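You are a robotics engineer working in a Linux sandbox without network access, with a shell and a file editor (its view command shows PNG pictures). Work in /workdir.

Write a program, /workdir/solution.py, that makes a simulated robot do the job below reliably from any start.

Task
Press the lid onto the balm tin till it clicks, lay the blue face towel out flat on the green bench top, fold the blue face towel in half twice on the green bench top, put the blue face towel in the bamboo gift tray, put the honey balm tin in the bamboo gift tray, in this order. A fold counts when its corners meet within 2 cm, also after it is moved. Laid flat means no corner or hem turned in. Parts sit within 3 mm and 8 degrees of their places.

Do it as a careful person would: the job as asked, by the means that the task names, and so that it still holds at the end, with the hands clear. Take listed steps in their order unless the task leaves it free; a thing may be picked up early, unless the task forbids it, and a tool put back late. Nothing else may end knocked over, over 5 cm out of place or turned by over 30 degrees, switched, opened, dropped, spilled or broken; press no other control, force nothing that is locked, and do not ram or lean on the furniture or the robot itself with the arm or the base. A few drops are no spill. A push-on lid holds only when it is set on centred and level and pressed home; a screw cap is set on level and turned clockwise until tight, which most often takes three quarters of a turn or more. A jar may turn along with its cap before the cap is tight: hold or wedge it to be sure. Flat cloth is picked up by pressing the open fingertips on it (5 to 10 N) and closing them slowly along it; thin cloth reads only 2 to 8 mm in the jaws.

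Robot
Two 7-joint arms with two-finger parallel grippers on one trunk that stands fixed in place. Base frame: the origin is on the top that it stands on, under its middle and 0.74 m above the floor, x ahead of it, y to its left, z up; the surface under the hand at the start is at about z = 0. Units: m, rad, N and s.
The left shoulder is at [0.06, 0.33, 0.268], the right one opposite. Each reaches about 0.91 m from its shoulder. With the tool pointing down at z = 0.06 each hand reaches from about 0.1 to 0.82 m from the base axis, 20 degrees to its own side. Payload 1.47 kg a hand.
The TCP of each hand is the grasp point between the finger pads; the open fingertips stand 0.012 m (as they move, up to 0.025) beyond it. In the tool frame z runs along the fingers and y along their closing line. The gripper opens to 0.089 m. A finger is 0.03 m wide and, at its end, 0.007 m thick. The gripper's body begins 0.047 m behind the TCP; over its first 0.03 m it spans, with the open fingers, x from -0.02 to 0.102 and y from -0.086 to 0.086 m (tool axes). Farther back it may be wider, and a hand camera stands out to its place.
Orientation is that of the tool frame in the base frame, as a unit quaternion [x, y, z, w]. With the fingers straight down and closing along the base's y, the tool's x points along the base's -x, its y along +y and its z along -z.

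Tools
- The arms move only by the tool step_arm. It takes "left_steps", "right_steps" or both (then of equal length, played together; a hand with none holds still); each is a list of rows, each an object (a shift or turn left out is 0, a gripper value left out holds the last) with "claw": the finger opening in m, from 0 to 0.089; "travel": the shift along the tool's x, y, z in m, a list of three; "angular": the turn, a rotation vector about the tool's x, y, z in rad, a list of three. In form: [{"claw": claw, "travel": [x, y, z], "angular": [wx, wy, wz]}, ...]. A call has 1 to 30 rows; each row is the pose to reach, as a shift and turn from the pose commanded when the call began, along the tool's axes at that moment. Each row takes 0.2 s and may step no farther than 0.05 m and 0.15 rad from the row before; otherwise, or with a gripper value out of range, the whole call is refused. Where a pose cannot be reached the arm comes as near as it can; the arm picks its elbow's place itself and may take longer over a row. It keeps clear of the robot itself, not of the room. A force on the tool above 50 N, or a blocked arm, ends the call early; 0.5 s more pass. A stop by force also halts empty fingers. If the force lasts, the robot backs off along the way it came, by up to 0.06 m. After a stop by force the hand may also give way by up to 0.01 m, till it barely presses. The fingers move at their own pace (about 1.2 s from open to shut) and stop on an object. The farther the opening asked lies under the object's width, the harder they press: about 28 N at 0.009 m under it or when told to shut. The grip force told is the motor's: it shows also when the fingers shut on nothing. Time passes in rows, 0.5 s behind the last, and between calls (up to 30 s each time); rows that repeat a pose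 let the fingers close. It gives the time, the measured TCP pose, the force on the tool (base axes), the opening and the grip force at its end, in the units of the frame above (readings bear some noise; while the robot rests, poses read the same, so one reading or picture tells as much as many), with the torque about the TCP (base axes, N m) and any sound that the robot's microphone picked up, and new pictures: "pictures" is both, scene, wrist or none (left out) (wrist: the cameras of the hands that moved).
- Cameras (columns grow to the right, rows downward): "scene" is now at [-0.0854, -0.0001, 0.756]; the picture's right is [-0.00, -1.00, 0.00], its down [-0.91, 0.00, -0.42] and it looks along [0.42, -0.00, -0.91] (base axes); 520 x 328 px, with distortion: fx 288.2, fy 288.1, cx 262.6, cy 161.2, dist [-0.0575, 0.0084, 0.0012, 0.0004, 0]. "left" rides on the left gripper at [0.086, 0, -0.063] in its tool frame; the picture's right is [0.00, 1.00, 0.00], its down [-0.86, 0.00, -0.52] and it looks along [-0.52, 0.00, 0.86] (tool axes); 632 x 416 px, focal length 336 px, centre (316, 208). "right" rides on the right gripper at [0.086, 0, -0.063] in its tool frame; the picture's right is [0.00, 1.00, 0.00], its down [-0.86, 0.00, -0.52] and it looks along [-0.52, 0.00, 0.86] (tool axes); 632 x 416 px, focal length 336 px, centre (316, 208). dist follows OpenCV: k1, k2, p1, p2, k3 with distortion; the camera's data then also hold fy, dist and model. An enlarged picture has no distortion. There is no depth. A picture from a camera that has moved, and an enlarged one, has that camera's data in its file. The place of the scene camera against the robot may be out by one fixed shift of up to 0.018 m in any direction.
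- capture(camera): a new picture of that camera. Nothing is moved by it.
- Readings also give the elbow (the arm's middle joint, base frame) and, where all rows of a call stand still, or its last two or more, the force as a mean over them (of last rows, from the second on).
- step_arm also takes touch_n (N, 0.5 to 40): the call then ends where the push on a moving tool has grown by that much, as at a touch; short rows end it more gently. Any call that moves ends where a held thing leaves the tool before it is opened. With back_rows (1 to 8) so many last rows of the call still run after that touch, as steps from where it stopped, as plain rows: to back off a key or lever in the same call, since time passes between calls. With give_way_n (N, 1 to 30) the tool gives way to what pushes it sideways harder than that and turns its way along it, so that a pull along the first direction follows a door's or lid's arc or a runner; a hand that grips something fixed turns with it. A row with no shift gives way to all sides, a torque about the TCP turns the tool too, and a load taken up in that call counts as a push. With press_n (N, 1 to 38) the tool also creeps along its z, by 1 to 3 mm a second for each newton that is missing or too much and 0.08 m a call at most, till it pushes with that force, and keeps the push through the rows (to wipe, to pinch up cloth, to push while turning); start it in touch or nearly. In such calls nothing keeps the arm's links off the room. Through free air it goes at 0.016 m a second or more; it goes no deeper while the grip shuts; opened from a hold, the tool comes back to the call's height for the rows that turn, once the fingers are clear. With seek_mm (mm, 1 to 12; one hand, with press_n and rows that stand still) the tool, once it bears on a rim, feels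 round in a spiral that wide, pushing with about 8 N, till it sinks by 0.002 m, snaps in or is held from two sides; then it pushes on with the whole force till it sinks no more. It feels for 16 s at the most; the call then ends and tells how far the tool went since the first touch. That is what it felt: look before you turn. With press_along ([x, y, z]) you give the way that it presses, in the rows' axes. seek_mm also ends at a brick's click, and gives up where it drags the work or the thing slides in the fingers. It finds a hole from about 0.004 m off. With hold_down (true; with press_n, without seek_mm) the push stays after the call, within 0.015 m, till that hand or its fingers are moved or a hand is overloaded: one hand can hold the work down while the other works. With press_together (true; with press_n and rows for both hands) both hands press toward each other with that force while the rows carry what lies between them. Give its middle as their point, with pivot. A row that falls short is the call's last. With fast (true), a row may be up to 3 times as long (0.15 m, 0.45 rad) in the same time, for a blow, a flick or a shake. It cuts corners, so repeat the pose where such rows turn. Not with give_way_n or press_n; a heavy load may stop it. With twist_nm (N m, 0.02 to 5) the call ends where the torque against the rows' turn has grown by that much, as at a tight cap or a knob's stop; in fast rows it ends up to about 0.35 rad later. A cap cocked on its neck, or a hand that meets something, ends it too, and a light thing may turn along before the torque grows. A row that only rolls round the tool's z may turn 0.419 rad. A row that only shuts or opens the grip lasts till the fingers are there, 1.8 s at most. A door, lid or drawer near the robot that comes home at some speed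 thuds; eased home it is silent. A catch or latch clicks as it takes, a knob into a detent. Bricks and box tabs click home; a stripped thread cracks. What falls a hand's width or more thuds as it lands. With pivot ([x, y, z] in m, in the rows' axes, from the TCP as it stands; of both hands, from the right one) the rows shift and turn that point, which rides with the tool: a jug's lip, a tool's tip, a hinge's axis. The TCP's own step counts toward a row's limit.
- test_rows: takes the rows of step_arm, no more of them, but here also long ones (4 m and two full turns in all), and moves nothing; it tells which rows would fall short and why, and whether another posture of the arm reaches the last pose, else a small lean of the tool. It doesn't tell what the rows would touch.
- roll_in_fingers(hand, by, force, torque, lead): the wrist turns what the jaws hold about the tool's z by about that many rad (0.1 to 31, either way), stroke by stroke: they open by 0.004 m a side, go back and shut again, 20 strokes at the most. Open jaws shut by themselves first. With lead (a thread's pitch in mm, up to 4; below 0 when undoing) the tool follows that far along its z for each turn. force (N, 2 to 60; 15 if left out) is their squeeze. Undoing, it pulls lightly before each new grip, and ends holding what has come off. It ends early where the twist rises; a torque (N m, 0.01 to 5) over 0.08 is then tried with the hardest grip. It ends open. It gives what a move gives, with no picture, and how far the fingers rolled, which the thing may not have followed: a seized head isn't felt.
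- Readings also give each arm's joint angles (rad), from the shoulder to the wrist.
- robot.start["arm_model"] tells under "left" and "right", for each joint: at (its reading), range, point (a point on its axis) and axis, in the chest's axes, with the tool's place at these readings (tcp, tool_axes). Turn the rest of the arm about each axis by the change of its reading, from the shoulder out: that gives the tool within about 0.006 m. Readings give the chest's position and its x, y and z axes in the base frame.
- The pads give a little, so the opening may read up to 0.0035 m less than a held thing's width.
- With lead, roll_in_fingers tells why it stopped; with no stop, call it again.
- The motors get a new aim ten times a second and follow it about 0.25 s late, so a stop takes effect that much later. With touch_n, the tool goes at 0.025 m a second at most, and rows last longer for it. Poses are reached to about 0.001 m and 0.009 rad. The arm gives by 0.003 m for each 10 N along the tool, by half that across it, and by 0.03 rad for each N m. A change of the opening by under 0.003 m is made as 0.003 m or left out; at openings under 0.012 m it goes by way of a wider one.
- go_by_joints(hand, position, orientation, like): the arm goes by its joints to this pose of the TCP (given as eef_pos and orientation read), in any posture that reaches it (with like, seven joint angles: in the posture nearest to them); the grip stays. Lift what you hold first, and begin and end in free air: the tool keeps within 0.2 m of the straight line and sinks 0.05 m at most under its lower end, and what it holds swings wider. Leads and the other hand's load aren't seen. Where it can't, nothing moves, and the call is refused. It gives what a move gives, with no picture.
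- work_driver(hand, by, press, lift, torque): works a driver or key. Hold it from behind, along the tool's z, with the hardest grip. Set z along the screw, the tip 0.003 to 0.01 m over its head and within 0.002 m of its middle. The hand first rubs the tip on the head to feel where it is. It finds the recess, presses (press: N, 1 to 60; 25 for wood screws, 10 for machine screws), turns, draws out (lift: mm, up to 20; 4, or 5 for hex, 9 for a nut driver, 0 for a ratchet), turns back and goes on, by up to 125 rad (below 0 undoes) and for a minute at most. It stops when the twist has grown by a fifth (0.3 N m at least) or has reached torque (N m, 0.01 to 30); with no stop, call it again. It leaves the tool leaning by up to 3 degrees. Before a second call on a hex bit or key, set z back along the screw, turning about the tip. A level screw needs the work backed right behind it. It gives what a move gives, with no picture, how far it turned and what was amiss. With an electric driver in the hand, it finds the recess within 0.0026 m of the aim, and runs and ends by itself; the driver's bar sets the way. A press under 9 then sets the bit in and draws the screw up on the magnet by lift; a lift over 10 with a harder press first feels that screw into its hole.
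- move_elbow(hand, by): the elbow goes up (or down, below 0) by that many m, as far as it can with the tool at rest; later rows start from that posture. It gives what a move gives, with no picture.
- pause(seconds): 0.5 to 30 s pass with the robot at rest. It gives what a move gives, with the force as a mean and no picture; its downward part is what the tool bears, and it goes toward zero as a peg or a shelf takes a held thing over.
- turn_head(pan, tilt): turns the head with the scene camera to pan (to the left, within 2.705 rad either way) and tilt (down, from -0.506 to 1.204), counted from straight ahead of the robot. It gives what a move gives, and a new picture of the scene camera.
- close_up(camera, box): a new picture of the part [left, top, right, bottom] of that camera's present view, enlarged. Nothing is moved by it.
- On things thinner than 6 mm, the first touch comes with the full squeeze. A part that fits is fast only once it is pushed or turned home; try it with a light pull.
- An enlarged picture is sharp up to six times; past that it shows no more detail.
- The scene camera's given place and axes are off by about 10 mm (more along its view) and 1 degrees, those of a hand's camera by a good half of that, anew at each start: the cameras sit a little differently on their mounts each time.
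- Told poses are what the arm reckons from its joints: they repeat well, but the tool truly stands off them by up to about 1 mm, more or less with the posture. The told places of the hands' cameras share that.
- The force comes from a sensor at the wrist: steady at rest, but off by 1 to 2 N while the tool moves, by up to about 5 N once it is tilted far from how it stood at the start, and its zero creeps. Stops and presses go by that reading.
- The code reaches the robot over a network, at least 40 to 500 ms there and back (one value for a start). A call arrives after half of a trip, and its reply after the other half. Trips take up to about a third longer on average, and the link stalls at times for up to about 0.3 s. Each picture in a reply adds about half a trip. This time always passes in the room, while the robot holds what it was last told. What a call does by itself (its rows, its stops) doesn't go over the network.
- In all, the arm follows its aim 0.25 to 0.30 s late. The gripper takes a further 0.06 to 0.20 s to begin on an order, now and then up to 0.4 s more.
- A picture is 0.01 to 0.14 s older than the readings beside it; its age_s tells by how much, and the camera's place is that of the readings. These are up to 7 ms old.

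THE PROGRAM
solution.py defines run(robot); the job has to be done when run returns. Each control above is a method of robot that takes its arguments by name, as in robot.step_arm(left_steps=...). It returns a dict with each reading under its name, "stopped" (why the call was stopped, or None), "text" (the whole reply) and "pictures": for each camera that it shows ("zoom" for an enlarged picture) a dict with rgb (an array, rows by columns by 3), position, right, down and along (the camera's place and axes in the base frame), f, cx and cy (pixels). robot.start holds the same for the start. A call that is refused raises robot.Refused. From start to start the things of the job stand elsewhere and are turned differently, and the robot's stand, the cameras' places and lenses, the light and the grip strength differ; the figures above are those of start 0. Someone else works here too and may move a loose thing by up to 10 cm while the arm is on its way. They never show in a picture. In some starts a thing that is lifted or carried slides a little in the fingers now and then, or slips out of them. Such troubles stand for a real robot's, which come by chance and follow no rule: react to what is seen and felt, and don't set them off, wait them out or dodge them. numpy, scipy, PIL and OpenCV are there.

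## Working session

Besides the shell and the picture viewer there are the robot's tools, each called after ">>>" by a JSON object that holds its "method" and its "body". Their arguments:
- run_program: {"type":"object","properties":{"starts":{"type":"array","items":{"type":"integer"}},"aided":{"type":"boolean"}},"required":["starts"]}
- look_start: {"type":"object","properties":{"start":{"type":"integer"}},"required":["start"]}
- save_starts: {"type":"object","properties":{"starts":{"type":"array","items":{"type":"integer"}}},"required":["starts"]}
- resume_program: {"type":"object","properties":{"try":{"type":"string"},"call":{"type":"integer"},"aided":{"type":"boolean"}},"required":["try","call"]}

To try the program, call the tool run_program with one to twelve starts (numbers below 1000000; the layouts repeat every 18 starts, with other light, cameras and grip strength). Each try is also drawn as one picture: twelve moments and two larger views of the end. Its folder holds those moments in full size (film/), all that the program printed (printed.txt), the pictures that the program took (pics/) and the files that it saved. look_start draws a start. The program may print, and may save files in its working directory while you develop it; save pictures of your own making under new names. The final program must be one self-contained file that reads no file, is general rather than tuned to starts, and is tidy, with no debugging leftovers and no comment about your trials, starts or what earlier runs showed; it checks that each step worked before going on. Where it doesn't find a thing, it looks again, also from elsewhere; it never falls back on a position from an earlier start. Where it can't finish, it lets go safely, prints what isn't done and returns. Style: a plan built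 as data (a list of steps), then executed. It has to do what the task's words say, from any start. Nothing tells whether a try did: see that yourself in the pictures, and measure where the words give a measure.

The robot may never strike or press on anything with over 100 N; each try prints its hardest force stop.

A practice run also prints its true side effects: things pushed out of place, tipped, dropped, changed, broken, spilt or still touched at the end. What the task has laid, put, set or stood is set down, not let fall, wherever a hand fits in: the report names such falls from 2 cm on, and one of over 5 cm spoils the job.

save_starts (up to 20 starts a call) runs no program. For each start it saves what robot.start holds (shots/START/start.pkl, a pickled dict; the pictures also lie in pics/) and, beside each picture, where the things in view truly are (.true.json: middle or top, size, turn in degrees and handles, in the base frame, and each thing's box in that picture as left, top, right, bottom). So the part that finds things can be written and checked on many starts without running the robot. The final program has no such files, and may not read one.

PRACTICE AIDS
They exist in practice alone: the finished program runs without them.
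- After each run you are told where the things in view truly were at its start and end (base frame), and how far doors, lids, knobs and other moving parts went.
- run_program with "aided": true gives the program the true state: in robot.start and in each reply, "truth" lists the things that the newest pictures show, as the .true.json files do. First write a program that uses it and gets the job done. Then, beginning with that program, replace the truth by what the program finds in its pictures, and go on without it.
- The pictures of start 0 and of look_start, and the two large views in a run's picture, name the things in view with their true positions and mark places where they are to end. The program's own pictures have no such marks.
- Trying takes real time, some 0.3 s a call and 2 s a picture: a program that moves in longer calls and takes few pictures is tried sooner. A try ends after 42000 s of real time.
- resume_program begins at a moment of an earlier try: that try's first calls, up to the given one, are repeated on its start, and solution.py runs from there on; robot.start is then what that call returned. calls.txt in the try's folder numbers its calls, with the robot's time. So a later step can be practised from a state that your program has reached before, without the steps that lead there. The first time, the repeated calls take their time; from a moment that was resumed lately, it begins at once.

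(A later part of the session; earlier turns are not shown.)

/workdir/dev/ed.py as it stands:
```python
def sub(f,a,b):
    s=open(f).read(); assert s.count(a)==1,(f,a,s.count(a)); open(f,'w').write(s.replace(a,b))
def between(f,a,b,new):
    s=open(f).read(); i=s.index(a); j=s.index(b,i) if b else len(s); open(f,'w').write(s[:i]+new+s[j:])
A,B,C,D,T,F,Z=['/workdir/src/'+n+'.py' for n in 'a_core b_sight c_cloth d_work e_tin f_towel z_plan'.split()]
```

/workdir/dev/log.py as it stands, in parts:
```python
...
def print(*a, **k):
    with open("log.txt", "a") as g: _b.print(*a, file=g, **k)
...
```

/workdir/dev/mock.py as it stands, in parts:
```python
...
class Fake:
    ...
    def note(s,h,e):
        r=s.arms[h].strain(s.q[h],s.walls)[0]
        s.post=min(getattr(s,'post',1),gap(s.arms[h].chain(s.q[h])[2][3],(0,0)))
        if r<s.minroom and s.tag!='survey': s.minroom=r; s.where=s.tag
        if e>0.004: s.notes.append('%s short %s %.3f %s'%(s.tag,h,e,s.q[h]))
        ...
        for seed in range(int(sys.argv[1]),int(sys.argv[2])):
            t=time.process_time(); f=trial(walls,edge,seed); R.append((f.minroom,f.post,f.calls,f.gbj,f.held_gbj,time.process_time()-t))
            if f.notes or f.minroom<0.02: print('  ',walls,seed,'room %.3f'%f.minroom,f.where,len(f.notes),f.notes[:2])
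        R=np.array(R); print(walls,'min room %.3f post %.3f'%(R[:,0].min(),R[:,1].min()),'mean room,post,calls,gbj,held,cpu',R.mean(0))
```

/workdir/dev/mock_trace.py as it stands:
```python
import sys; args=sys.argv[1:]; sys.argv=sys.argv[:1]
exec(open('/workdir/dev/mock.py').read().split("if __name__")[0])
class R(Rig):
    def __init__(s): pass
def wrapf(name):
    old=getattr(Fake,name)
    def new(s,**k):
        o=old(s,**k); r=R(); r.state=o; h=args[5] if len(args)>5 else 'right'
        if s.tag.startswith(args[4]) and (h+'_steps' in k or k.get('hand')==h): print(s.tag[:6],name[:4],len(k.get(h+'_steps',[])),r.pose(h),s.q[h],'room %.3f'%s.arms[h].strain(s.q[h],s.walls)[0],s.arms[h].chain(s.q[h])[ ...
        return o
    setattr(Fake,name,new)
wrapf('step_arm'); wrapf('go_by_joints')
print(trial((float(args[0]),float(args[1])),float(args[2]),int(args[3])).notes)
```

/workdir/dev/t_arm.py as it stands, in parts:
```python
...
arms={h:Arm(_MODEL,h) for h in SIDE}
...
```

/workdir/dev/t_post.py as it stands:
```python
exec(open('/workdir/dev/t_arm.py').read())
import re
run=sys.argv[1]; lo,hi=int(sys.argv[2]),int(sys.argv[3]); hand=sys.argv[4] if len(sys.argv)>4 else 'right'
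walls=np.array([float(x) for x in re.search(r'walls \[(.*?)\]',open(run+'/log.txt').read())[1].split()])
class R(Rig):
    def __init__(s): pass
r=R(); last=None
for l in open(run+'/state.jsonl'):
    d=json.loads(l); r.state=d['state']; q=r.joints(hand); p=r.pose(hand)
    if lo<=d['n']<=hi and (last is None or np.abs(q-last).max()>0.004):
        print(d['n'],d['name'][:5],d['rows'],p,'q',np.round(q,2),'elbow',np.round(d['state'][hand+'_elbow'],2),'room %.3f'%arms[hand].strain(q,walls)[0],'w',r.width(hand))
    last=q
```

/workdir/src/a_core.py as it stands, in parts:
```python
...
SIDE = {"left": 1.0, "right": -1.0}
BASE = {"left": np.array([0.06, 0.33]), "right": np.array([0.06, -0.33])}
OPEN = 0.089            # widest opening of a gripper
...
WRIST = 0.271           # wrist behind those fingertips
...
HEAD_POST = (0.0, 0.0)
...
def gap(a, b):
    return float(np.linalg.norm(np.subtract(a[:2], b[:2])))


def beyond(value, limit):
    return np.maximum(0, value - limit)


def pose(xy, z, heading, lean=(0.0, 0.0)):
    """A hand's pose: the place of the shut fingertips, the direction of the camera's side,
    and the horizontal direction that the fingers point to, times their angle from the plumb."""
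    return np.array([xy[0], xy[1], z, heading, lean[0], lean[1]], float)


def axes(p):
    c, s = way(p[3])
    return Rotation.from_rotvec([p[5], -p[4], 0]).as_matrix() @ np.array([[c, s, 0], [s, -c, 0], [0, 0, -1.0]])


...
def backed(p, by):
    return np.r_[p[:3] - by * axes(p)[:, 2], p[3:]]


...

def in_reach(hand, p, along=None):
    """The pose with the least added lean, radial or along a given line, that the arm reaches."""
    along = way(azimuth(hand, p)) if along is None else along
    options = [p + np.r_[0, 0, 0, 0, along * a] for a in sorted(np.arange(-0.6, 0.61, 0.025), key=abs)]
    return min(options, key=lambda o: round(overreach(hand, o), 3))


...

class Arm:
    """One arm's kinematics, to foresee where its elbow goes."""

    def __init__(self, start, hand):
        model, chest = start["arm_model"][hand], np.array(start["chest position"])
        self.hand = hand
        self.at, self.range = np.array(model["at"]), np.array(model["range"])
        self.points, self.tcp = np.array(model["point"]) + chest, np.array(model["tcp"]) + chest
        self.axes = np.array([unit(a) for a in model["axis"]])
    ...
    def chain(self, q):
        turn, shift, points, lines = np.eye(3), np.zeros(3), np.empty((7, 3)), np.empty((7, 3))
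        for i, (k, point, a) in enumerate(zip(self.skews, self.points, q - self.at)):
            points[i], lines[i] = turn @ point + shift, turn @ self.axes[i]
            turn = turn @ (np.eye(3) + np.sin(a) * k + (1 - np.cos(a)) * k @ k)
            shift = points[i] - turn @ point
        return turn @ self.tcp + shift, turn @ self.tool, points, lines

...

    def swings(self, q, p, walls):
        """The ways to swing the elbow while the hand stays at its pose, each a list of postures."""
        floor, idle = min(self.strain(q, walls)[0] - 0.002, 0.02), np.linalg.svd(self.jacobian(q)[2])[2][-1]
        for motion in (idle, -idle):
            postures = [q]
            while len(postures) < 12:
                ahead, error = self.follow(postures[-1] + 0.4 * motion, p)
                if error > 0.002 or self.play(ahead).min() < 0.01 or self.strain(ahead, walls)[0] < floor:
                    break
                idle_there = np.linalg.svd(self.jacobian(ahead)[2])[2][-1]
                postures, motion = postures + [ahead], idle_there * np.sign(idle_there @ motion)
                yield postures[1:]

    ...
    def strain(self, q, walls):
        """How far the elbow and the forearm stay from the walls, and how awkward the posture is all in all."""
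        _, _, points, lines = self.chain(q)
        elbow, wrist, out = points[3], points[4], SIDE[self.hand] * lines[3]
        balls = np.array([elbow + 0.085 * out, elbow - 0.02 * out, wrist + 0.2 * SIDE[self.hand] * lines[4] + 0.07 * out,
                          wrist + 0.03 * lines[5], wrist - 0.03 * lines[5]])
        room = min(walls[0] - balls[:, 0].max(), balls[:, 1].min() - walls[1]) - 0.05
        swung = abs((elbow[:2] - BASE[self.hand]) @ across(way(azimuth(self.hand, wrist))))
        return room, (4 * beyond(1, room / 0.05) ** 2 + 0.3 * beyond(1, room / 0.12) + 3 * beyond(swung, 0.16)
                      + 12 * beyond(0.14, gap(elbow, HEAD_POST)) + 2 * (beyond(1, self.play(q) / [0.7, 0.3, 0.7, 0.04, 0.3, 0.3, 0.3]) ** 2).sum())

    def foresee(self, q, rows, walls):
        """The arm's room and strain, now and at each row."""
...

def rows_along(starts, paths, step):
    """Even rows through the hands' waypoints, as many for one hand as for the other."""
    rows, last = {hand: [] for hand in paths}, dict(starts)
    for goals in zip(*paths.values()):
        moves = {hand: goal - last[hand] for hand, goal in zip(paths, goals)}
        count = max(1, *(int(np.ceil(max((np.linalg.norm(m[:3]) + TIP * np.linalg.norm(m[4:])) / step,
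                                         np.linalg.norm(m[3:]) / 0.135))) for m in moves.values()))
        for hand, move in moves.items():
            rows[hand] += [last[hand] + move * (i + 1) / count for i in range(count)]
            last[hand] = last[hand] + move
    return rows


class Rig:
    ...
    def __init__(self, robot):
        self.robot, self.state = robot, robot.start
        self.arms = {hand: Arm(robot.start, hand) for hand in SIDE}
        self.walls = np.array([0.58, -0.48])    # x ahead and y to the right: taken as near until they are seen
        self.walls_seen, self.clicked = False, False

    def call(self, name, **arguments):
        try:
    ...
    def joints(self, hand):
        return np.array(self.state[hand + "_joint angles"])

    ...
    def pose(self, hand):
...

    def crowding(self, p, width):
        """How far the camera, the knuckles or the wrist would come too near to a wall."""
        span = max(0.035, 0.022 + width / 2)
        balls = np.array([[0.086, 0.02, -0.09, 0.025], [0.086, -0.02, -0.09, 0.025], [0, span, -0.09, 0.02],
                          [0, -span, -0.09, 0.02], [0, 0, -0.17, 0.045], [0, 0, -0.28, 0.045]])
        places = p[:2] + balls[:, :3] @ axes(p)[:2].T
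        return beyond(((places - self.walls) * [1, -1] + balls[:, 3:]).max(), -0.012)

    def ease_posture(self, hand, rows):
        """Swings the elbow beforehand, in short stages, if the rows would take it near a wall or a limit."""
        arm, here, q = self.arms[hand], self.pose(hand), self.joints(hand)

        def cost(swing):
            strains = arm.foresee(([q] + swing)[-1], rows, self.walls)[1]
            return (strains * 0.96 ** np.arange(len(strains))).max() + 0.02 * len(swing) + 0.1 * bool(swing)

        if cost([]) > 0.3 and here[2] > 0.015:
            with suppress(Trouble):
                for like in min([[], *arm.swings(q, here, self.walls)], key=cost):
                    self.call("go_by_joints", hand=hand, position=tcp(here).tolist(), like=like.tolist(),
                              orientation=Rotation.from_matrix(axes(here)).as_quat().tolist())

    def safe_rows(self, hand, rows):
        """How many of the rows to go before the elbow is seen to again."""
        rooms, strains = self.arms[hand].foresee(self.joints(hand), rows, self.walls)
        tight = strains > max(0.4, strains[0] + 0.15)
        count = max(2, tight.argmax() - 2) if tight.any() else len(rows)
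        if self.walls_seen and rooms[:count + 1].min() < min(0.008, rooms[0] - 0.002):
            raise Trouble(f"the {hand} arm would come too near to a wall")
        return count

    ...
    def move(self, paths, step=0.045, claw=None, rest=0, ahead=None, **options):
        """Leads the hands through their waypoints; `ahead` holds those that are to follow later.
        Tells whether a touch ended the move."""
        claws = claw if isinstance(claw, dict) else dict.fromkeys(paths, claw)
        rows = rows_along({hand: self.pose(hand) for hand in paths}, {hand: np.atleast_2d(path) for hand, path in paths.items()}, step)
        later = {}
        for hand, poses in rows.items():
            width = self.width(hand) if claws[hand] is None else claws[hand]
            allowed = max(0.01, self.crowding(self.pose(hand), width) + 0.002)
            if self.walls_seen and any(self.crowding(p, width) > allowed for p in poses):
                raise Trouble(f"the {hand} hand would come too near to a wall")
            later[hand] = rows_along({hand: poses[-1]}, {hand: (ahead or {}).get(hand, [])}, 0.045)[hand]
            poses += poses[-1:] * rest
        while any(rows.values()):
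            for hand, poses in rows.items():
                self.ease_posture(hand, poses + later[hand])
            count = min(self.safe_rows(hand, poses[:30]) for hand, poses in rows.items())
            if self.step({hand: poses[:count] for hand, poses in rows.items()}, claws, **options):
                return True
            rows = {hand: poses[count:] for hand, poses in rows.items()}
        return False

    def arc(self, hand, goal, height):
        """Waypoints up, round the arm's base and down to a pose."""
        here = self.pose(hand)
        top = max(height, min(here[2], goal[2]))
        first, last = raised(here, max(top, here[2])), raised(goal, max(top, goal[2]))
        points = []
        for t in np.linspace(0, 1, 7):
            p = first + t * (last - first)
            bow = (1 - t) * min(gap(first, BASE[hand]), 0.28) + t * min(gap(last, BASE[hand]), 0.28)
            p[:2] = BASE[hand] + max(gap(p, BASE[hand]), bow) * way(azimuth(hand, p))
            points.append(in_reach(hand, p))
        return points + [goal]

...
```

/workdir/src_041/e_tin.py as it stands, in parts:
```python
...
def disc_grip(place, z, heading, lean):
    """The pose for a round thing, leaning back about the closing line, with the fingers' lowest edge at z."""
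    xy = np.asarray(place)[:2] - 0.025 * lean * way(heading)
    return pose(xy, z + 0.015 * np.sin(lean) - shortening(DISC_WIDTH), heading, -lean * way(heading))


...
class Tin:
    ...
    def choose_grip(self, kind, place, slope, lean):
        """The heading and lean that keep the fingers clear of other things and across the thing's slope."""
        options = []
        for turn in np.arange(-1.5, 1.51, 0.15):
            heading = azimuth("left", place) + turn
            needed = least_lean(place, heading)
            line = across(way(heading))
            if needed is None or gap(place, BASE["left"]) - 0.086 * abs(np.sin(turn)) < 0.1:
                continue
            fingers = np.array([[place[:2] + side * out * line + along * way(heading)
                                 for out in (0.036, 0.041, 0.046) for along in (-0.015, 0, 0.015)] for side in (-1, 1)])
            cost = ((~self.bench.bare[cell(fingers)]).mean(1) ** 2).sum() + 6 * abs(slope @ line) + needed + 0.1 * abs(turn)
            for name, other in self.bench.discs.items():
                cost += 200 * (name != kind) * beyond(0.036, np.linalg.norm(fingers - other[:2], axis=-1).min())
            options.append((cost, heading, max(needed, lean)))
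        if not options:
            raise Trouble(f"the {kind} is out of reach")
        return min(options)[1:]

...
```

```bash
cd /workdir && python3 - <<'EOF'
exec(open('/workdir/dev/ed.py').read())
s=open(A).read()
i,j=s.index('class Arm:'),s.index('def rows_along')
arm=s[i:j].replace('walls)','around)').replace('p, walls','p, around').replace('walls[0] -','around.walls[0] -').replace('- walls[1])','- around.walls[1])')
s=s[:i]+'Surroundings = namedtuple("Surroundings", "walls other_wrist")\n\n\n'+arm+s[j:]
open(A,'w').write(s)
sub(A,"+ 12 * beyond(0.14, gap(elbow, HEAD_POST)) + 2 *","+ 12 * beyond(0.14, gap(elbow, HEAD_POST)) + 12 * beyond(0.27, np.linalg.norm(elbow - around.other_wrist))\n                      + 2 *")
sub(A,"        self.walls_seen, self.clicked = False, False\n","        self.walls_seen, self.clicked = False, False\n        self.aims = {hand: self.pose(hand) for hand in SIDE}\n")
between(A,'    def crowding(self, p, width):','    def ease_posture','''    def crowding(self, p, width):
        """How far the hand would come too near to a wall."""
        places, radii = hull(p, width)
        return beyond(((places - self.walls) * [1, -1] + radii[:, None]).max(), -0.012)

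    def around(self, hand):
        other, = SIDE.keys() - {hand}
        return Surroundings(self.walls, backed(self.aims[other], WRIST)[:3])

''')
sub(A,"rows, self.walls)[1]\n","rows, self.around(hand))[1]\n")
sub(A,"arm.swings(q, here, self.walls)","arm.swings(q, here, self.around(hand))")
sub(A,"foresee(self.joints(hand), rows, self.walls)","foresee(self.joints(hand), rows, self.around(hand))")
sub(A,'''            poses += poses[-1:] * rest
        while any(rows.values()):
            for hand, poses in rows.items():
                self.ease_posture(hand, poses + later[hand])
''','''            poses += poses[-1:] * rest
            self.aims[hand] = poses[-1]
        while any(rows.values()):
            for hand in SIDE:
                self.ease_posture(hand, rows.get(hand, []) + later.get(hand, []))
''')
sub(A,'''def in_reach(hand, p, along=None):''','''def hull(p, width=OPEN):
    """The camera, the knuckles and the wrist of a hand as circles seen from above: their places and radii."""
    span = max(0.035, 0.022 + width / 2)
    balls = np.array([[0.086, 0.02, -0.09, 0.025], [0.086, -0.02, -0.09, 0.025], [0, span, -0.09, 0.02],
                      [0, -span, -0.09, 0.02], [0, 0, -0.17, 0.045], [0, 0, -0.28, 0.045]])
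    return p[:2] + balls[:, :3] @ axes(p)[:2].T, balls[:, 3]


def near_post(p):
    places, radii = hull(p)
    return (np.linalg.norm(places - HEAD_POST, axis=1) - radii).min() < 0.05


def past_post(poses):
    """The poses turned, all the same way and as little as keeps the hand off the head's post."""
    turns = [[next((a for a in sign * np.arange(0, 1.7, 0.2) if not near_post(p + [0, 0, 0, a, 0, 0])), sign * 1.6) for p in poses]
             for sign in (1, -1)]
    return [p + [0, 0, 0, a, 0, 0] for p, a in zip(poses, min(turns, key=lambda turn: abs(sum(turn))))]


def in_reach(hand, p, along=None):''')
sub(A,"        return points + [goal]","        return past_post(points) + [goal]")
sub(T,"            if needed is None or gap(place, BASE[\"left\"]) - 0.086 * abs(np.sin(turn)) < 0.1:\n                continue\n",
"            if needed is None or gap(place, BASE[\"left\"]) - 0.086 * abs(np.sin(turn)) < 0.1:\n                continue\n            if any(near_post(backed(disc_grip(place, 0, heading, max(needed, lean)), by)) for by in (0, 0.1)):\n                continue\n")
for f in ('dev/mock.py','dev/mock_trace.py'):
    s=open(f).read().replace('s.q[h],s.walls)','s.q[h],Surroundings(s.walls,np.ones(3)))'); open(f,'w').write(s)
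s=open('dev/t_post.py').read().replace('strain(q,walls)','strain(q,Surroundings(walls,np.ones(3)))'); open('dev/t_post.py','w').write(s)
s=open('dev/mock.py').read()
s=s.replace("        if r<s.minroom and","        o='left' if h=='right' else 'right'; P,Q=s.arms[h].chain(s.q[h])[2],s.arms[o].chain(s.q[o])[2]; s.other=min(getattr(s,'other',1),np.linalg.norm(P[4]-Q[3]),np.linalg.norm(P[3]-Q[4]),np.linalg.norm(P[3]-Q[3]))\n        if r<s.minroom and")
s=s.replace("R.append((f.minroom,f.post,","R.append((f.minroom,f.post,f.other,").replace("'min room %.3f post %.3f'%(R[:,0].min(),R[:,1].min())","'min room %.3f post %.3f other %.3f'%tuple(R[:,:3].min(0))")
open('dev/mock.py','w').write(s)
EOF
sed -n '/^class Arm/,/^def rows_along/p' src/a_core.py | sed -n '18,80p'
(python3 dev/mock.py 0 6 > v/m1.txt &  python3 dev/mock.py 6 12 > v/m2.txt; wait); cat v/m1.txt v/m2.txt | cut -c1-300
```

```text
            shift = points[i] - turn @ point
        return turn @ self.tcp + shift, turn @ self.tool, points, lines

    def jacobian(self, q):
        place, tool, points, lines = self.chain(q)
        return place, tool, np.vstack([np.cross(lines, place - points).T, lines.T])

    def follow(self, q, p):
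        """The joint angles after the least motion to a pose close by, and the error left."""
        goal, frame = tcp(p), axes(p)
        for _ in range(4):
            place, tool, jacobian = self.jacobian(q)
            error = np.r_[goal - place, cv2.Rodrigues(frame @ tool.T)[0].ravel()]
            if np.abs(error).max() < 5e-4:
                break
            step = jacobian.T @ np.linalg.solve(jacobian @ jacobian.T + 1e-4 * np.eye(6), error)
            q = np.clip(q + step * min(1, 0.4 / np.abs(step).max()), *self.range.T)
        return q, np.abs(error).max()

    def swings(self, q, p, around):
        """The ways to swing the elbow while the hand stays at its pose, each a list of postures."""
        floor, idle = min(self.strain(q, around)[0] - 0.002, 0.02), np.linalg.svd(self.jacobian(q)[2])[2][-1]
        for motion in (idle, -idle):
            postures = [q]
            while len(postures) < 12:
                ahead, error = self.follow(postures[-1] + 0.4 * motion, p)
                if error > 0.002 or self.play(ahead).min() < 0.01 or self.strain(ahead, around)[0] < floor:
                    break
                idle_there = np.linalg.svd(self.jacobian(ahead)[2])[2][-1]
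                postures, motion = postures + [ahead], idle_there * np.sign(idle_there @ motion)
                yield postures[1:]

    def play(self, q):
        return np.minimum(q - self.range[:, 0], self.range[:, 1] - q)

    def strain(self, q, around):
        """How far the elbow and the forearm stay from the walls, and how awkward the posture is all in all."""
        _, _, points, lines = self.chain(q)
        elbow, wrist, out = points[3], points[4], SIDE[self.hand] * lines[3]
        balls = np.array([elbow + 0.085 * out, elbow - 0.02 * out, wrist + 0.2 * SIDE[self.hand] * lines[4] + 0.07 * out,
                          wrist + 0.03 * lines[5], wrist - 0.03 * lines[5]])
        room = min(around.walls[0] - balls[:, 0].max(), balls[:, 1].min() - around.walls[1]) - 0.05
        swung = abs((elbow[:2] - BASE[self.hand]) @ across(way(azimuth(self.hand, wrist))))
        return room, (4 * beyond(1, room / 0.05) ** 2 + 0.3 * beyond(1, room / 0.12) + 3 * beyond(swung, 0.16)
                      + 12 * beyond(0.14, gap(elbow, HEAD_POST)) + 12 * beyond(0.27, np.linalg.norm(elbow - around.other_wrist))
                      + 2 * (beyond(1, self.play(q) / [0.7, 0.3, 0.7, 0.04, 0.3, 0.3, 0.3]) ** 2).sum())

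    def foresee(self, q, rows, around):
        """The arm's room and strain, now and at each row."""
        states = [self.strain(q, around)]
        for p in rows:
            q, error = self.follow(q, p)
            states.append(np.add(self.strain(q, around), [0, 3 * (error > 0.004)]))
        return np.transpose(states)


def rows_along(starts, paths, step):
(0.693, -0.49) min room 0.025 post 0.050 other 0.205 mean room,post,calls,gbj,held,cpu [ 0.05  0.08  0.25 96.33 29.    9.    7.96]
(0.643, -0.49) min room 0.039 post 0.070 other 0.203 mean room,post,calls,gbj,held,cpu [ 0.05  0.09  0.27 93.5  20.17  4.67  6.86]
(0.643, -0.54) min room 0.041 post 0.087 other 0.260 mean room,post,calls,gbj,held,cpu [ 0.05  0.13  0.35 90.67 13.83  3.    5.95]
(0.693, -0.59) min room 0.051 post 0.126 other 0.311 mean room,post,calls,gbj,held,cpu [ 0.06  0.14  0.35 90.   13.17  0.67  4.69]
(0.593, -0.69) min room 0.050 post 0.098 other 0.219 mean room,post,calls,gbj,held,cpu [ 0.07  0.11  0.25 94.5  19.5   4.83  5.71]
(0.693, -0.79) min room 0.065 post 0.102 other 0.028 mean room,post,calls,gbj,held,cpu [ 0.07  0.11  0.18 93.33 33.83 15.83  5.76]
(0.693, -0.49) min room 0.037 post 0.051 other 0.227 mean room,post,calls,gbj,held,cpu [ 0.05  0.09  0.27 94.33 28.5   9.17  7.13]
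(0.643, -0.49) min room 0.041 post 0.054 other 0.199 mean room,post,calls,gbj,held,cpu [ 0.06  0.1   0.28 91.83 20.67  4.83  6.32]
(0.643, -0.54) min room 0.040 post 0.084 other 0.315 mean room,post,calls,gbj,held,cpu [ 0.05  0.13  0.35 91.17 15.67  1.33  5.88]
(0.693, -0.59) min room 0.038 post 0.126 other 0.260 mean room,post,calls,gbj,held,cpu [ 0.06  0.13  0.3  90.17 14.17  0.5   4.39]
(0.593, -0.69) min room 0.050 post 0.083 other 0.202 mean room,post,calls,gbj,held,cpu [ 0.06  0.1   0.24 94.5  21.67  5.17  5.37]
(0.693, -0.79) min room 0.063 post 0.095 other 0.228 mean room,post,calls,gbj,held,cpu [ 0.07  0.11  0.26 94.   31.   11.67  5.7 ]
```

```bash
cd /workdir && cat > dev/fold2.py <<'EOF'
import sys,re,os,numpy as np
np.set_printoptions(precision=0,suppress=True,linewidth=220)
# the course of fold 2: D and C against the holding fingers (x, y, z in mm)
for run in sys.argv[1:]:
    f=run+'/log.txt' if os.path.exists(run+'/log.txt') else run+'/printed.txt'
    order=None; stage=''; out=''
    for l in open(f):
        if l.startswith('JOB'): job=l[4:].strip()
        if not l.startswith((' ','[')): stage=l.strip()
        m=re.search(r'\| r \[(.*?)\].*w=([\d.]+) g=([\d.]+)',l)
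        if m: P=np.array([float(x) for x in m[1].split()]); w=float(m[2]); g=float(m[3])
        if 'lies_in' in l: verdict='True' in l
        m=re.match(r'\s+OWN (\w+) (\[\[.*\]\])',l)
        if not m: continue
        tag,o=m[1],np.array(eval(m[2]))*1000
        if tag=='lies1' and verdict:
            c=o.mean(0); order=np.argsort([-(np.arctan2(p[1]-c[1],p[0]-c[0])) for p in o])
        if order is None: continue
        A,B,C,D=o[order]; f3=lambda v:'(%3.0f %3.0f %3.0f)'%tuple(v)
        if tag=='lies2' and stage=='fold the towel in half': C0=C; out='%s DC %2.0f'%(run[5:],(D-C)[1])
        if stage.endswith('again'):
            if tag=='pinched': out+=' | w %.1f g %2.0f tipy-C0 %2.0f C%s D%s'%(1000*w,g,1000*P[1]-C0[1],f3(C-1000*P[:3]),f3(D-1000*P[:3]))
            if tag=='releasing': out+=' | rel C%s D%s'%(f3(C-1000*P[:3]),f3(D-1000*P[:3])); R=P
            if tag=='lies4' and 'rel' in out: print(out,'| end C%s D%s'%(f3(C-1000*R[:3]*[1,1,0]),f3(D-1000*R[:3]*[1,1,0])),'DC %2.0f'%(D-C)[1])
EOF
python3 dev/fold2.py runs/039* runs/041* runs/042*
```

```text
039_start36 DC 13 | w 6.5 g 23 tipy-C0 16 C( 25   0   2) D( 19  -3  19) | rel C( 25  -1   1) D( 19  -3  20) | end C( 20  15  22) D( 19  34  15) DC 19
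039_start41 DC  9 | w 8.0 g 25 tipy-C0 18 C( 15  -7  10) D( 32  -1  17) | rel C( 13  -7  10) D( 30   1  18) | end C( 22  27  23) D( 30  33  15) DC  6
039_start42 DC 16 | w 6.3 g 21 tipy-C0 15 C( 16  -1   6) D( 28   2  17) | rel C( 17  -1   7) D( 29   4  15) | end C( 21  21  23) D( 24  33  15) DC 12
039_start45 DC 15 | w 7.2 g 18 tipy-C0 16 C( 25  -1   0) D( 29  -1  26) | rel C( 25  -2   0) D( 29   5  24) | end C( 19  22  26) D( 33  37  11) DC 15
039_start46 DC 14 | w 6.4 g 17 tipy-C0 15 C( 22  -3  11) D( 27   2  18) | rel C( 22  -2  12) D( 28   1  18) | end C( 27  19  23) D( 26  35  16) DC 16
039_start48 DC 13 | w 7.9 g 27 tipy-C0 18 C( 25 -10  -3) D( 39   1  19) | rel C( 25  -7  -5) D( 38   7  19) | end C( 27  39  24) D( 36  41  13) DC  2
039_start49 DC 15 | w 6.8 g 16 tipy-C0 15 C( 16  -2  -1) D( 30   1  15) | rel C( 16  -1  -1) D( 31   5  13) | end C( 16  34  21) D( 26  36  12) DC  2
041_start54 DC  6 | w 6.8 g 11 tipy-C0 27 C( 40 -16  -2) D( 46 -21   2) | rel C(  0 -59  -7) D( 49 -17   2) | end C(-13 -56  24) D( 54  50  17) DC 106
041_start55 DC  7 | w 7.5 g 14 tipy-C0 17 C( 28 -12  -2) D( 38  -6  31) | rel C( 29 -11   6) D( 40  16  26) | end C( 32  33  24) D( 40  43  18) DC 10
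041_start57 DC  7 | w 6.4 g 21 tipy-C0 10 C( 27  -5  28) D( 40  -4  38) | rel C( 27  -5  29) D( 44   1  33) | end C( 47  27  22) D( 60  35  20) DC  8
041_start58 DC  6 | w 11.7 g 28 tipy-C0 17 C( 38 -20   4) D( 47 -19  20) | rel C( 39 -19   3) D( 47 -16  22) | end C( 44  37  23) D( 53  48  14) DC 11
041_start62 DC  8 | w 7.3 g 20 tipy-C0 15 C( 27 -12   0) D( 34   5  34) | rel C( 27 -10   7) D( 34  25  21) | end C( 31  34  21) D( 38  44  12) DC 10
042_start72 DC  9 | w 6.1 g 14 tipy-C0 18 C( 34   0  11) D( 32  -4  26) | rel C( 41  -1   0) D( 33  10  21) | end C( 43   0  19) D( 34  28  20) DC 28
042_start74 DC  3 | w 9.7 g 27 tipy-C0 18 C( 35 -13  -2) D( 30  -4  25) | rel C( 35 -15   9) D( 30  13  22) | end C( 41  31  22) D( 34  41  17) DC 10
042_start75 DC  9 | w 4.8 g 28 tipy-C0 20 C( 28 -13   8) D( 35   0  20) | rel C( 29  -9  13) D( 36  10  14) | end C( 33  14  30) D( 35  29  15) DC 15
042_start75 DC  8 | w 5.6 g 18 tipy-C0 20 C( 34 -12  -1) D( 37  -3  15) | rel C( 39  -5   4) D( 36  10  12) | end C( 41   3  24) D( 38  25  15) DC 22
042_start76 DC  4 | w 10.1 g 26 tipy-C0 22 C( 30 -15  17) D( 30  -7  29) | rel C( 31  -6  19) D( 31  13  21) | end C( 42  27  19) D( 37  38  15) DC 11
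042_start77 DC  8 | w 6.4 g 17 tipy-C0 21 C( 37  -3   9) D( 44   9  18) | rel C( 36   0  10) D( 42  21   3) | end C( 50   9  19) D( 41  29  14) DC 20
042_start77 DC  6 | w 7.6 g  7 tipy-C0 19 C( 36  -6   2) D( 35  -1  19) | rel C( 38  -2   0) D( 33  11  13) | end C( 41   1  20) D( 35  23  15) DC 22
042_start80 DC  5 | w 7.2 g  9 tipy-C0 17 C( 36  -7   1) D( 37  -4  16) | rel C( 39  -2   5) D( 37   8  13) | end C( 42   1  22) D( 38  19  18) DC 18
042_start81 DC  3 | w 12.4 g 25 tipy-C0 18 C( 32 -14  16) D( 35  -7  29) | rel C( 32   5  16) D( 38  15  16) | end C( 43  25  21) D( 41  35  14) DC 10
042_start81 DC 10 | w 4.9 g 28 tipy-C0 19 C( 35 -10   7) D( 39   1  17) | rel C( 35  -2   8) D( 38   9  15) | end C( 39  10  24) D( 39  23  15) DC 13
042_start84 DC -2 | w 11.2 g 26 tipy-C0 20 C( 36  -4   6) D( 36 -15  11) | rel C( 38  -5   7) D( 38  -7  16) | end C( 41  -2  23) D( 40  28  22) DC 30
042_start84 DC  1 | w 10.4 g 28 tipy-C0 20 C( 39 -14   0) D( 38 -14  22) | rel C( 36 -15  15) D( 38   5  24) | end C( 43  24  24) D( 41  36  19) DC 12
042_start85 DC  7 | w 5.8 g 19 tipy-C0 22 C( 36 -10   5) D( 38  -4  20) | rel C( 39   0   5) D( 38  11  15) | end C( 40   6  19) D( 42  27  14) DC 21
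042_start87 DC -1 | w 6.4 g 17 tipy-C0 20 C( 35 -10   7) D( 31 -19  18) | rel C( 44  -1   2) D( 30  12  19) | end C( 44   2  20) D( 36  34  17) DC 32
```

```bash
cd /workdir && cat > dev/bite.py <<'EOF'
import sys,re,os,numpy as np
rows=[]
for run in sys.argv[1:]:
    f=run+'/log.txt' if os.path.exists(run+'/log.txt') else run+'/printed.txt'
    order=None; stage=''; out=''
    for l in open(f):
        if not l.startswith((' ','[')): stage=l.strip()
        m=re.search(r'\| r \[(.*?)\].*w=([\d.]+) g=([\d.]+)',l)
        if m: P=np.array([float(x) for x in m[1].split()])*1000; w=float(m[2])*1000; g=float(m[3])
        if 'lies_in' in l: verdict='True' in l
        m=re.match(r'\s+OWN (\w+) (\[\[.*\]\])',l)
        if not m: continue
        tag,o=m[1],np.array(eval(m[2]))*1000
        if tag=='lies1' and verdict:
            c=o.mean(0); order=np.argsort([-(np.arctan2(p[1]-c[1],p[0]-c[0])) for p in o])
        if order is None: continue
        A,B,C,D=o[order]
        if tag=='lies2' and stage=='fold the towel in half': O0=o[order]; out=''
        if stage.endswith('again'):
            if tag=='pinched':
                u=(O0[1]-O0[2])[:2]; u/=np.linalg.norm(u); s=lambda v:v[:2]@u
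                dA,dB=s(O0[0]-A),s(O0[1]-B); bC,bD=s(P[:3]-O0[2])+dB,s(P[:3]-O0[3])+dA; O1=o[order]
                out='%s w %4.1f g %2.0f z %2.0f in %2.0f dragB %2.0f A %2.0f biteC %2.0f D %2.0f'%(run[5:],w,g,P[2],s(P[:3]-O0[2]),dB,dA,bC,bD)
            if tag=='releasing': R=P; out+=' | w %4.1f g %2.0f moved B %2.0f'%(w,g,s(O1[1]-B))
            if tag=='lies4' and '|' in out: print(out,'| land C %3.0f D %3.0f | minus bite C %3.0f D %3.0f'%(s(C-R[:3]),s(D-R[:3]),s(C-R[:3])-bC,s(D-R[:3])-bD))
EOF
python3 dev/bite.py runs/039* runs/041* runs/042*; sed -n '/again/,/lies_in 4/p' runs/041_start54/log.txt | cut -c1-200
```

```text
039_start36 w  6.5 g 23 z  6 in 16 dragB 12 A 12 biteC 28 D 15 | w  4.8 g 20 moved B -2 | land C  15 D  34 | minus bite C -13 D  19
039_start41 w  8.0 g 25 z  6 in 15 dragB 13 A 14 biteC 29 D 18 | w  6.8 g 21 moved B -7 | land C  30 D  37 | minus bite C   2 D  19
039_start42 w  6.3 g 21 z  6 in 15 dragB 13 A 13 biteC 28 D 12 | w  5.6 g 18 moved B -8 | land C  21 D  33 | minus bite C  -8 D  20
039_start45 w  7.2 g 18 z  5 in 16 dragB 12 A 12 biteC 28 D 13 | w  5.3 g 28 moved B -6 | land C  22 D  37 | minus bite C  -6 D  24
039_start46 w  6.4 g 17 z  6 in 16 dragB  8 A  9 biteC 24 D 12 | w  4.8 g 28 moved B -4 | land C  17 D  33 | minus bite C  -7 D  22
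039_start48 w  7.9 g 27 z  6 in 19 dragB 15 A 15 biteC 34 D 21 | w  6.8 g 24 moved B -6 | land C  38 D  40 | minus bite C   5 D  19
039_start49 w  6.8 g 16 z  6 in 16 dragB 12 A 12 biteC 28 D 13 | w  6.5 g 15 moved B -2 | land C  33 D  35 | minus bite C   6 D  22
041_start54 w  6.8 g 11 z  5 in 29 dragB  2 A  2 biteC 31 D 25 | w  6.5 g 10 moved B -11 | land C -56 D  48 | minus bite C -86 D  23
041_start55 w  7.5 g 14 z  5 in 18 dragB 15 A 15 biteC 33 D 26 | w  7.3 g 13 moved B -3 | land C  32 D  42 | minus bite C  -0 D  16
041_start57 w  6.4 g 21 z  5 in  9 dragB 14 A 14 biteC 23 D 16 | w  5.6 g 18 moved B  0 | land C  28 D  36 | minus bite C   5 D  21
041_start58 w 11.7 g 28 z  5 in 17 dragB 12 A 13 biteC 29 D 24 | w 11.7 g 27 moved B -4 | land C  37 D  48 | minus bite C   7 D  23
041_start62 w  7.3 g 20 z  6 in 17 dragB 16 A 16 biteC 33 D 25 | w  6.8 g 18 moved B  0 | land C  33 D  42 | minus bite C  -0 D  17
042_start72 w  6.1 g 14 z  6 in 19 dragB  5 A  7 biteC 24 D 17 | w  3.2 g 25 moved B  0 | land C  -1 D  27 | minus bite C -25 D  10
042_start74 w  9.7 g 27 z  5 in 20 dragB  6 A  6 biteC 26 D 23 | w  9.4 g 26 moved B -6 | land C  29 D  39 | minus bite C   3 D  16
042_start75 w  4.8 g 28 z  5 in 20 dragB  4 A  6 biteC 24 D 17 | w  4.4 g 28 moved B  0 | land C  14 D  29 | minus bite C -10 D  12
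042_start75 w  5.6 g 18 z  6 in 19 dragB  4 A  5 biteC 23 D 16 | w  4.0 g 27 moved B  0 | land C   4 D  26 | minus bite C -20 D   9
042_start76 w 10.1 g 26 z  5 in 23 dragB  6 A  6 biteC 29 D 25 | w 10.3 g 28 moved B -3 | land C  26 D  37 | minus bite C  -3 D  12
042_start77 w  6.4 g 17 z  5 in 22 dragB  7 A  7 biteC 29 D 21 | w  3.2 g 28 moved B -1 | land C   7 D  28 | minus bite C -22 D   6
042_start77 w  7.6 g  7 z  5 in 19 dragB  6 A  7 biteC 25 D 20 | w  3.7 g 29 moved B -1 | land C   1 D  23 | minus bite C -24 D   3
042_start80 w  7.2 g  9 z  5 in 17 dragB  2 A  1 biteC 19 D 13 | w  5.2 g  4 moved B -1 | land C   1 D  19 | minus bite C -18 D   6
042_start81 w 12.4 g 25 z  5 in 18 dragB  8 A  9 biteC 26 D 24 | w 12.4 g 25 moved B -11 | land C  25 D  35 | minus bite C  -0 D  12
042_start81 w  4.9 g 28 z  5 in 19 dragB  3 A  5 biteC 22 D 14 | w  4.3 g 28 moved B -2 | land C  10 D  23 | minus bite C -12 D   9
042_start84 w 11.2 g 26 z  5 in 18 dragB  6 A  6 biteC 24 D 26 | w 11.5 g 28 moved B  0 | land C  -0 D  30 | minus bite C -24 D   4
042_start84 w 10.4 g 28 z  5 in 20 dragB  6 A  5 biteC 26 D 24 | w 11.2 g 28 moved B -8 | land C  24 D  36 | minus bite C  -2 D  12
042_start85 w  5.8 g 19 z  5 in 22 dragB  8 A  7 biteC 30 D 22 | w  3.5 g 28 moved B  0 | land C   6 D  27 | minus bite C -23 D   6
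042_start87 w  6.4 g 17 z  5 in 20 dragB  6 A  6 biteC 25 D 27 | w  4.8 g 28 moved B -0 | land C   3 D  34 | minus bite C -23 D   8
fold the towel in half again
   sight right [ 0.604 -0.381] -> [ 0.606 -0.382] [ 94. 176.]
[75] t=168.3 real=491  | r [ 0.544 -0.383  0.084  0.046 -0.007  0.15 ] F[-0.2, -0.3, 0.6] w=0.0424 g=0.0
   OWN sight [[0.582, 0.027, 0.007], [0.589, 0.031, 0.012], [0.604, -0.383, 0.015], [0.596, -0.389, 0.004]] open 0.5 top 0.022 max h 420 3d 420
   grips {'right': ([0.547, -0.364, 0.0, 0.047, 0.011, 0.153], 0.043)}
[80] t=180.4 real=542 pinched | r [ 0.549 -0.362  0.005  0.05   0.014  0.159] F[-1.8, 0.7, 8.0] w=0.0068 g=11.2
   OWN pinched [[0.581, 0.025, 0.007], [0.588, 0.029, 0.012], [0.595, -0.383, 0.007], [0.589, -0.378, 0.003]] open 0.49 top 0.023 max h 412 3d 412
   sight right [0.59  0.022] -> [0.589 0.035] [-174.  -90.]
[82] t=185.2 real=563  | r [ 0.533 -0.058  0.045  0.05   0.012  0.146] F[-0.2, -0.7, 0.2] w=0.0065 g=10.2
   OWN sight [[0.581, 0.025, 0.007], [0.588, 0.029, 0.012], [0.58, -0.077, 0.047], [0.53, -0.115, 0.024]] open 0.27 top 0.065 max h 155 3d 156
[84] t=187.5 real=574 releasing | r [ 0.53  -0.008  0.031  0.05   0.012  0.146] F[-0.2, -0.7, 0.5] w=0.0065 g=10.4
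   OWN releasing [[0.581, 0.036, 0.006], [0.588, 0.04, 0.012], [0.579, -0.025, 0.033], [0.53, -0.067, 0.024]] open 0.26 top 0.057 max h 122 3d 122
[88] t=192.9 real=587 lies_in 4 True quad [ 0.444  0.041  0.59   0.045  0.594 -0.166  0.448 -0.163] sides [0.146 0.211 0.146 0.204] stray 0.0038 spread 0.250
```

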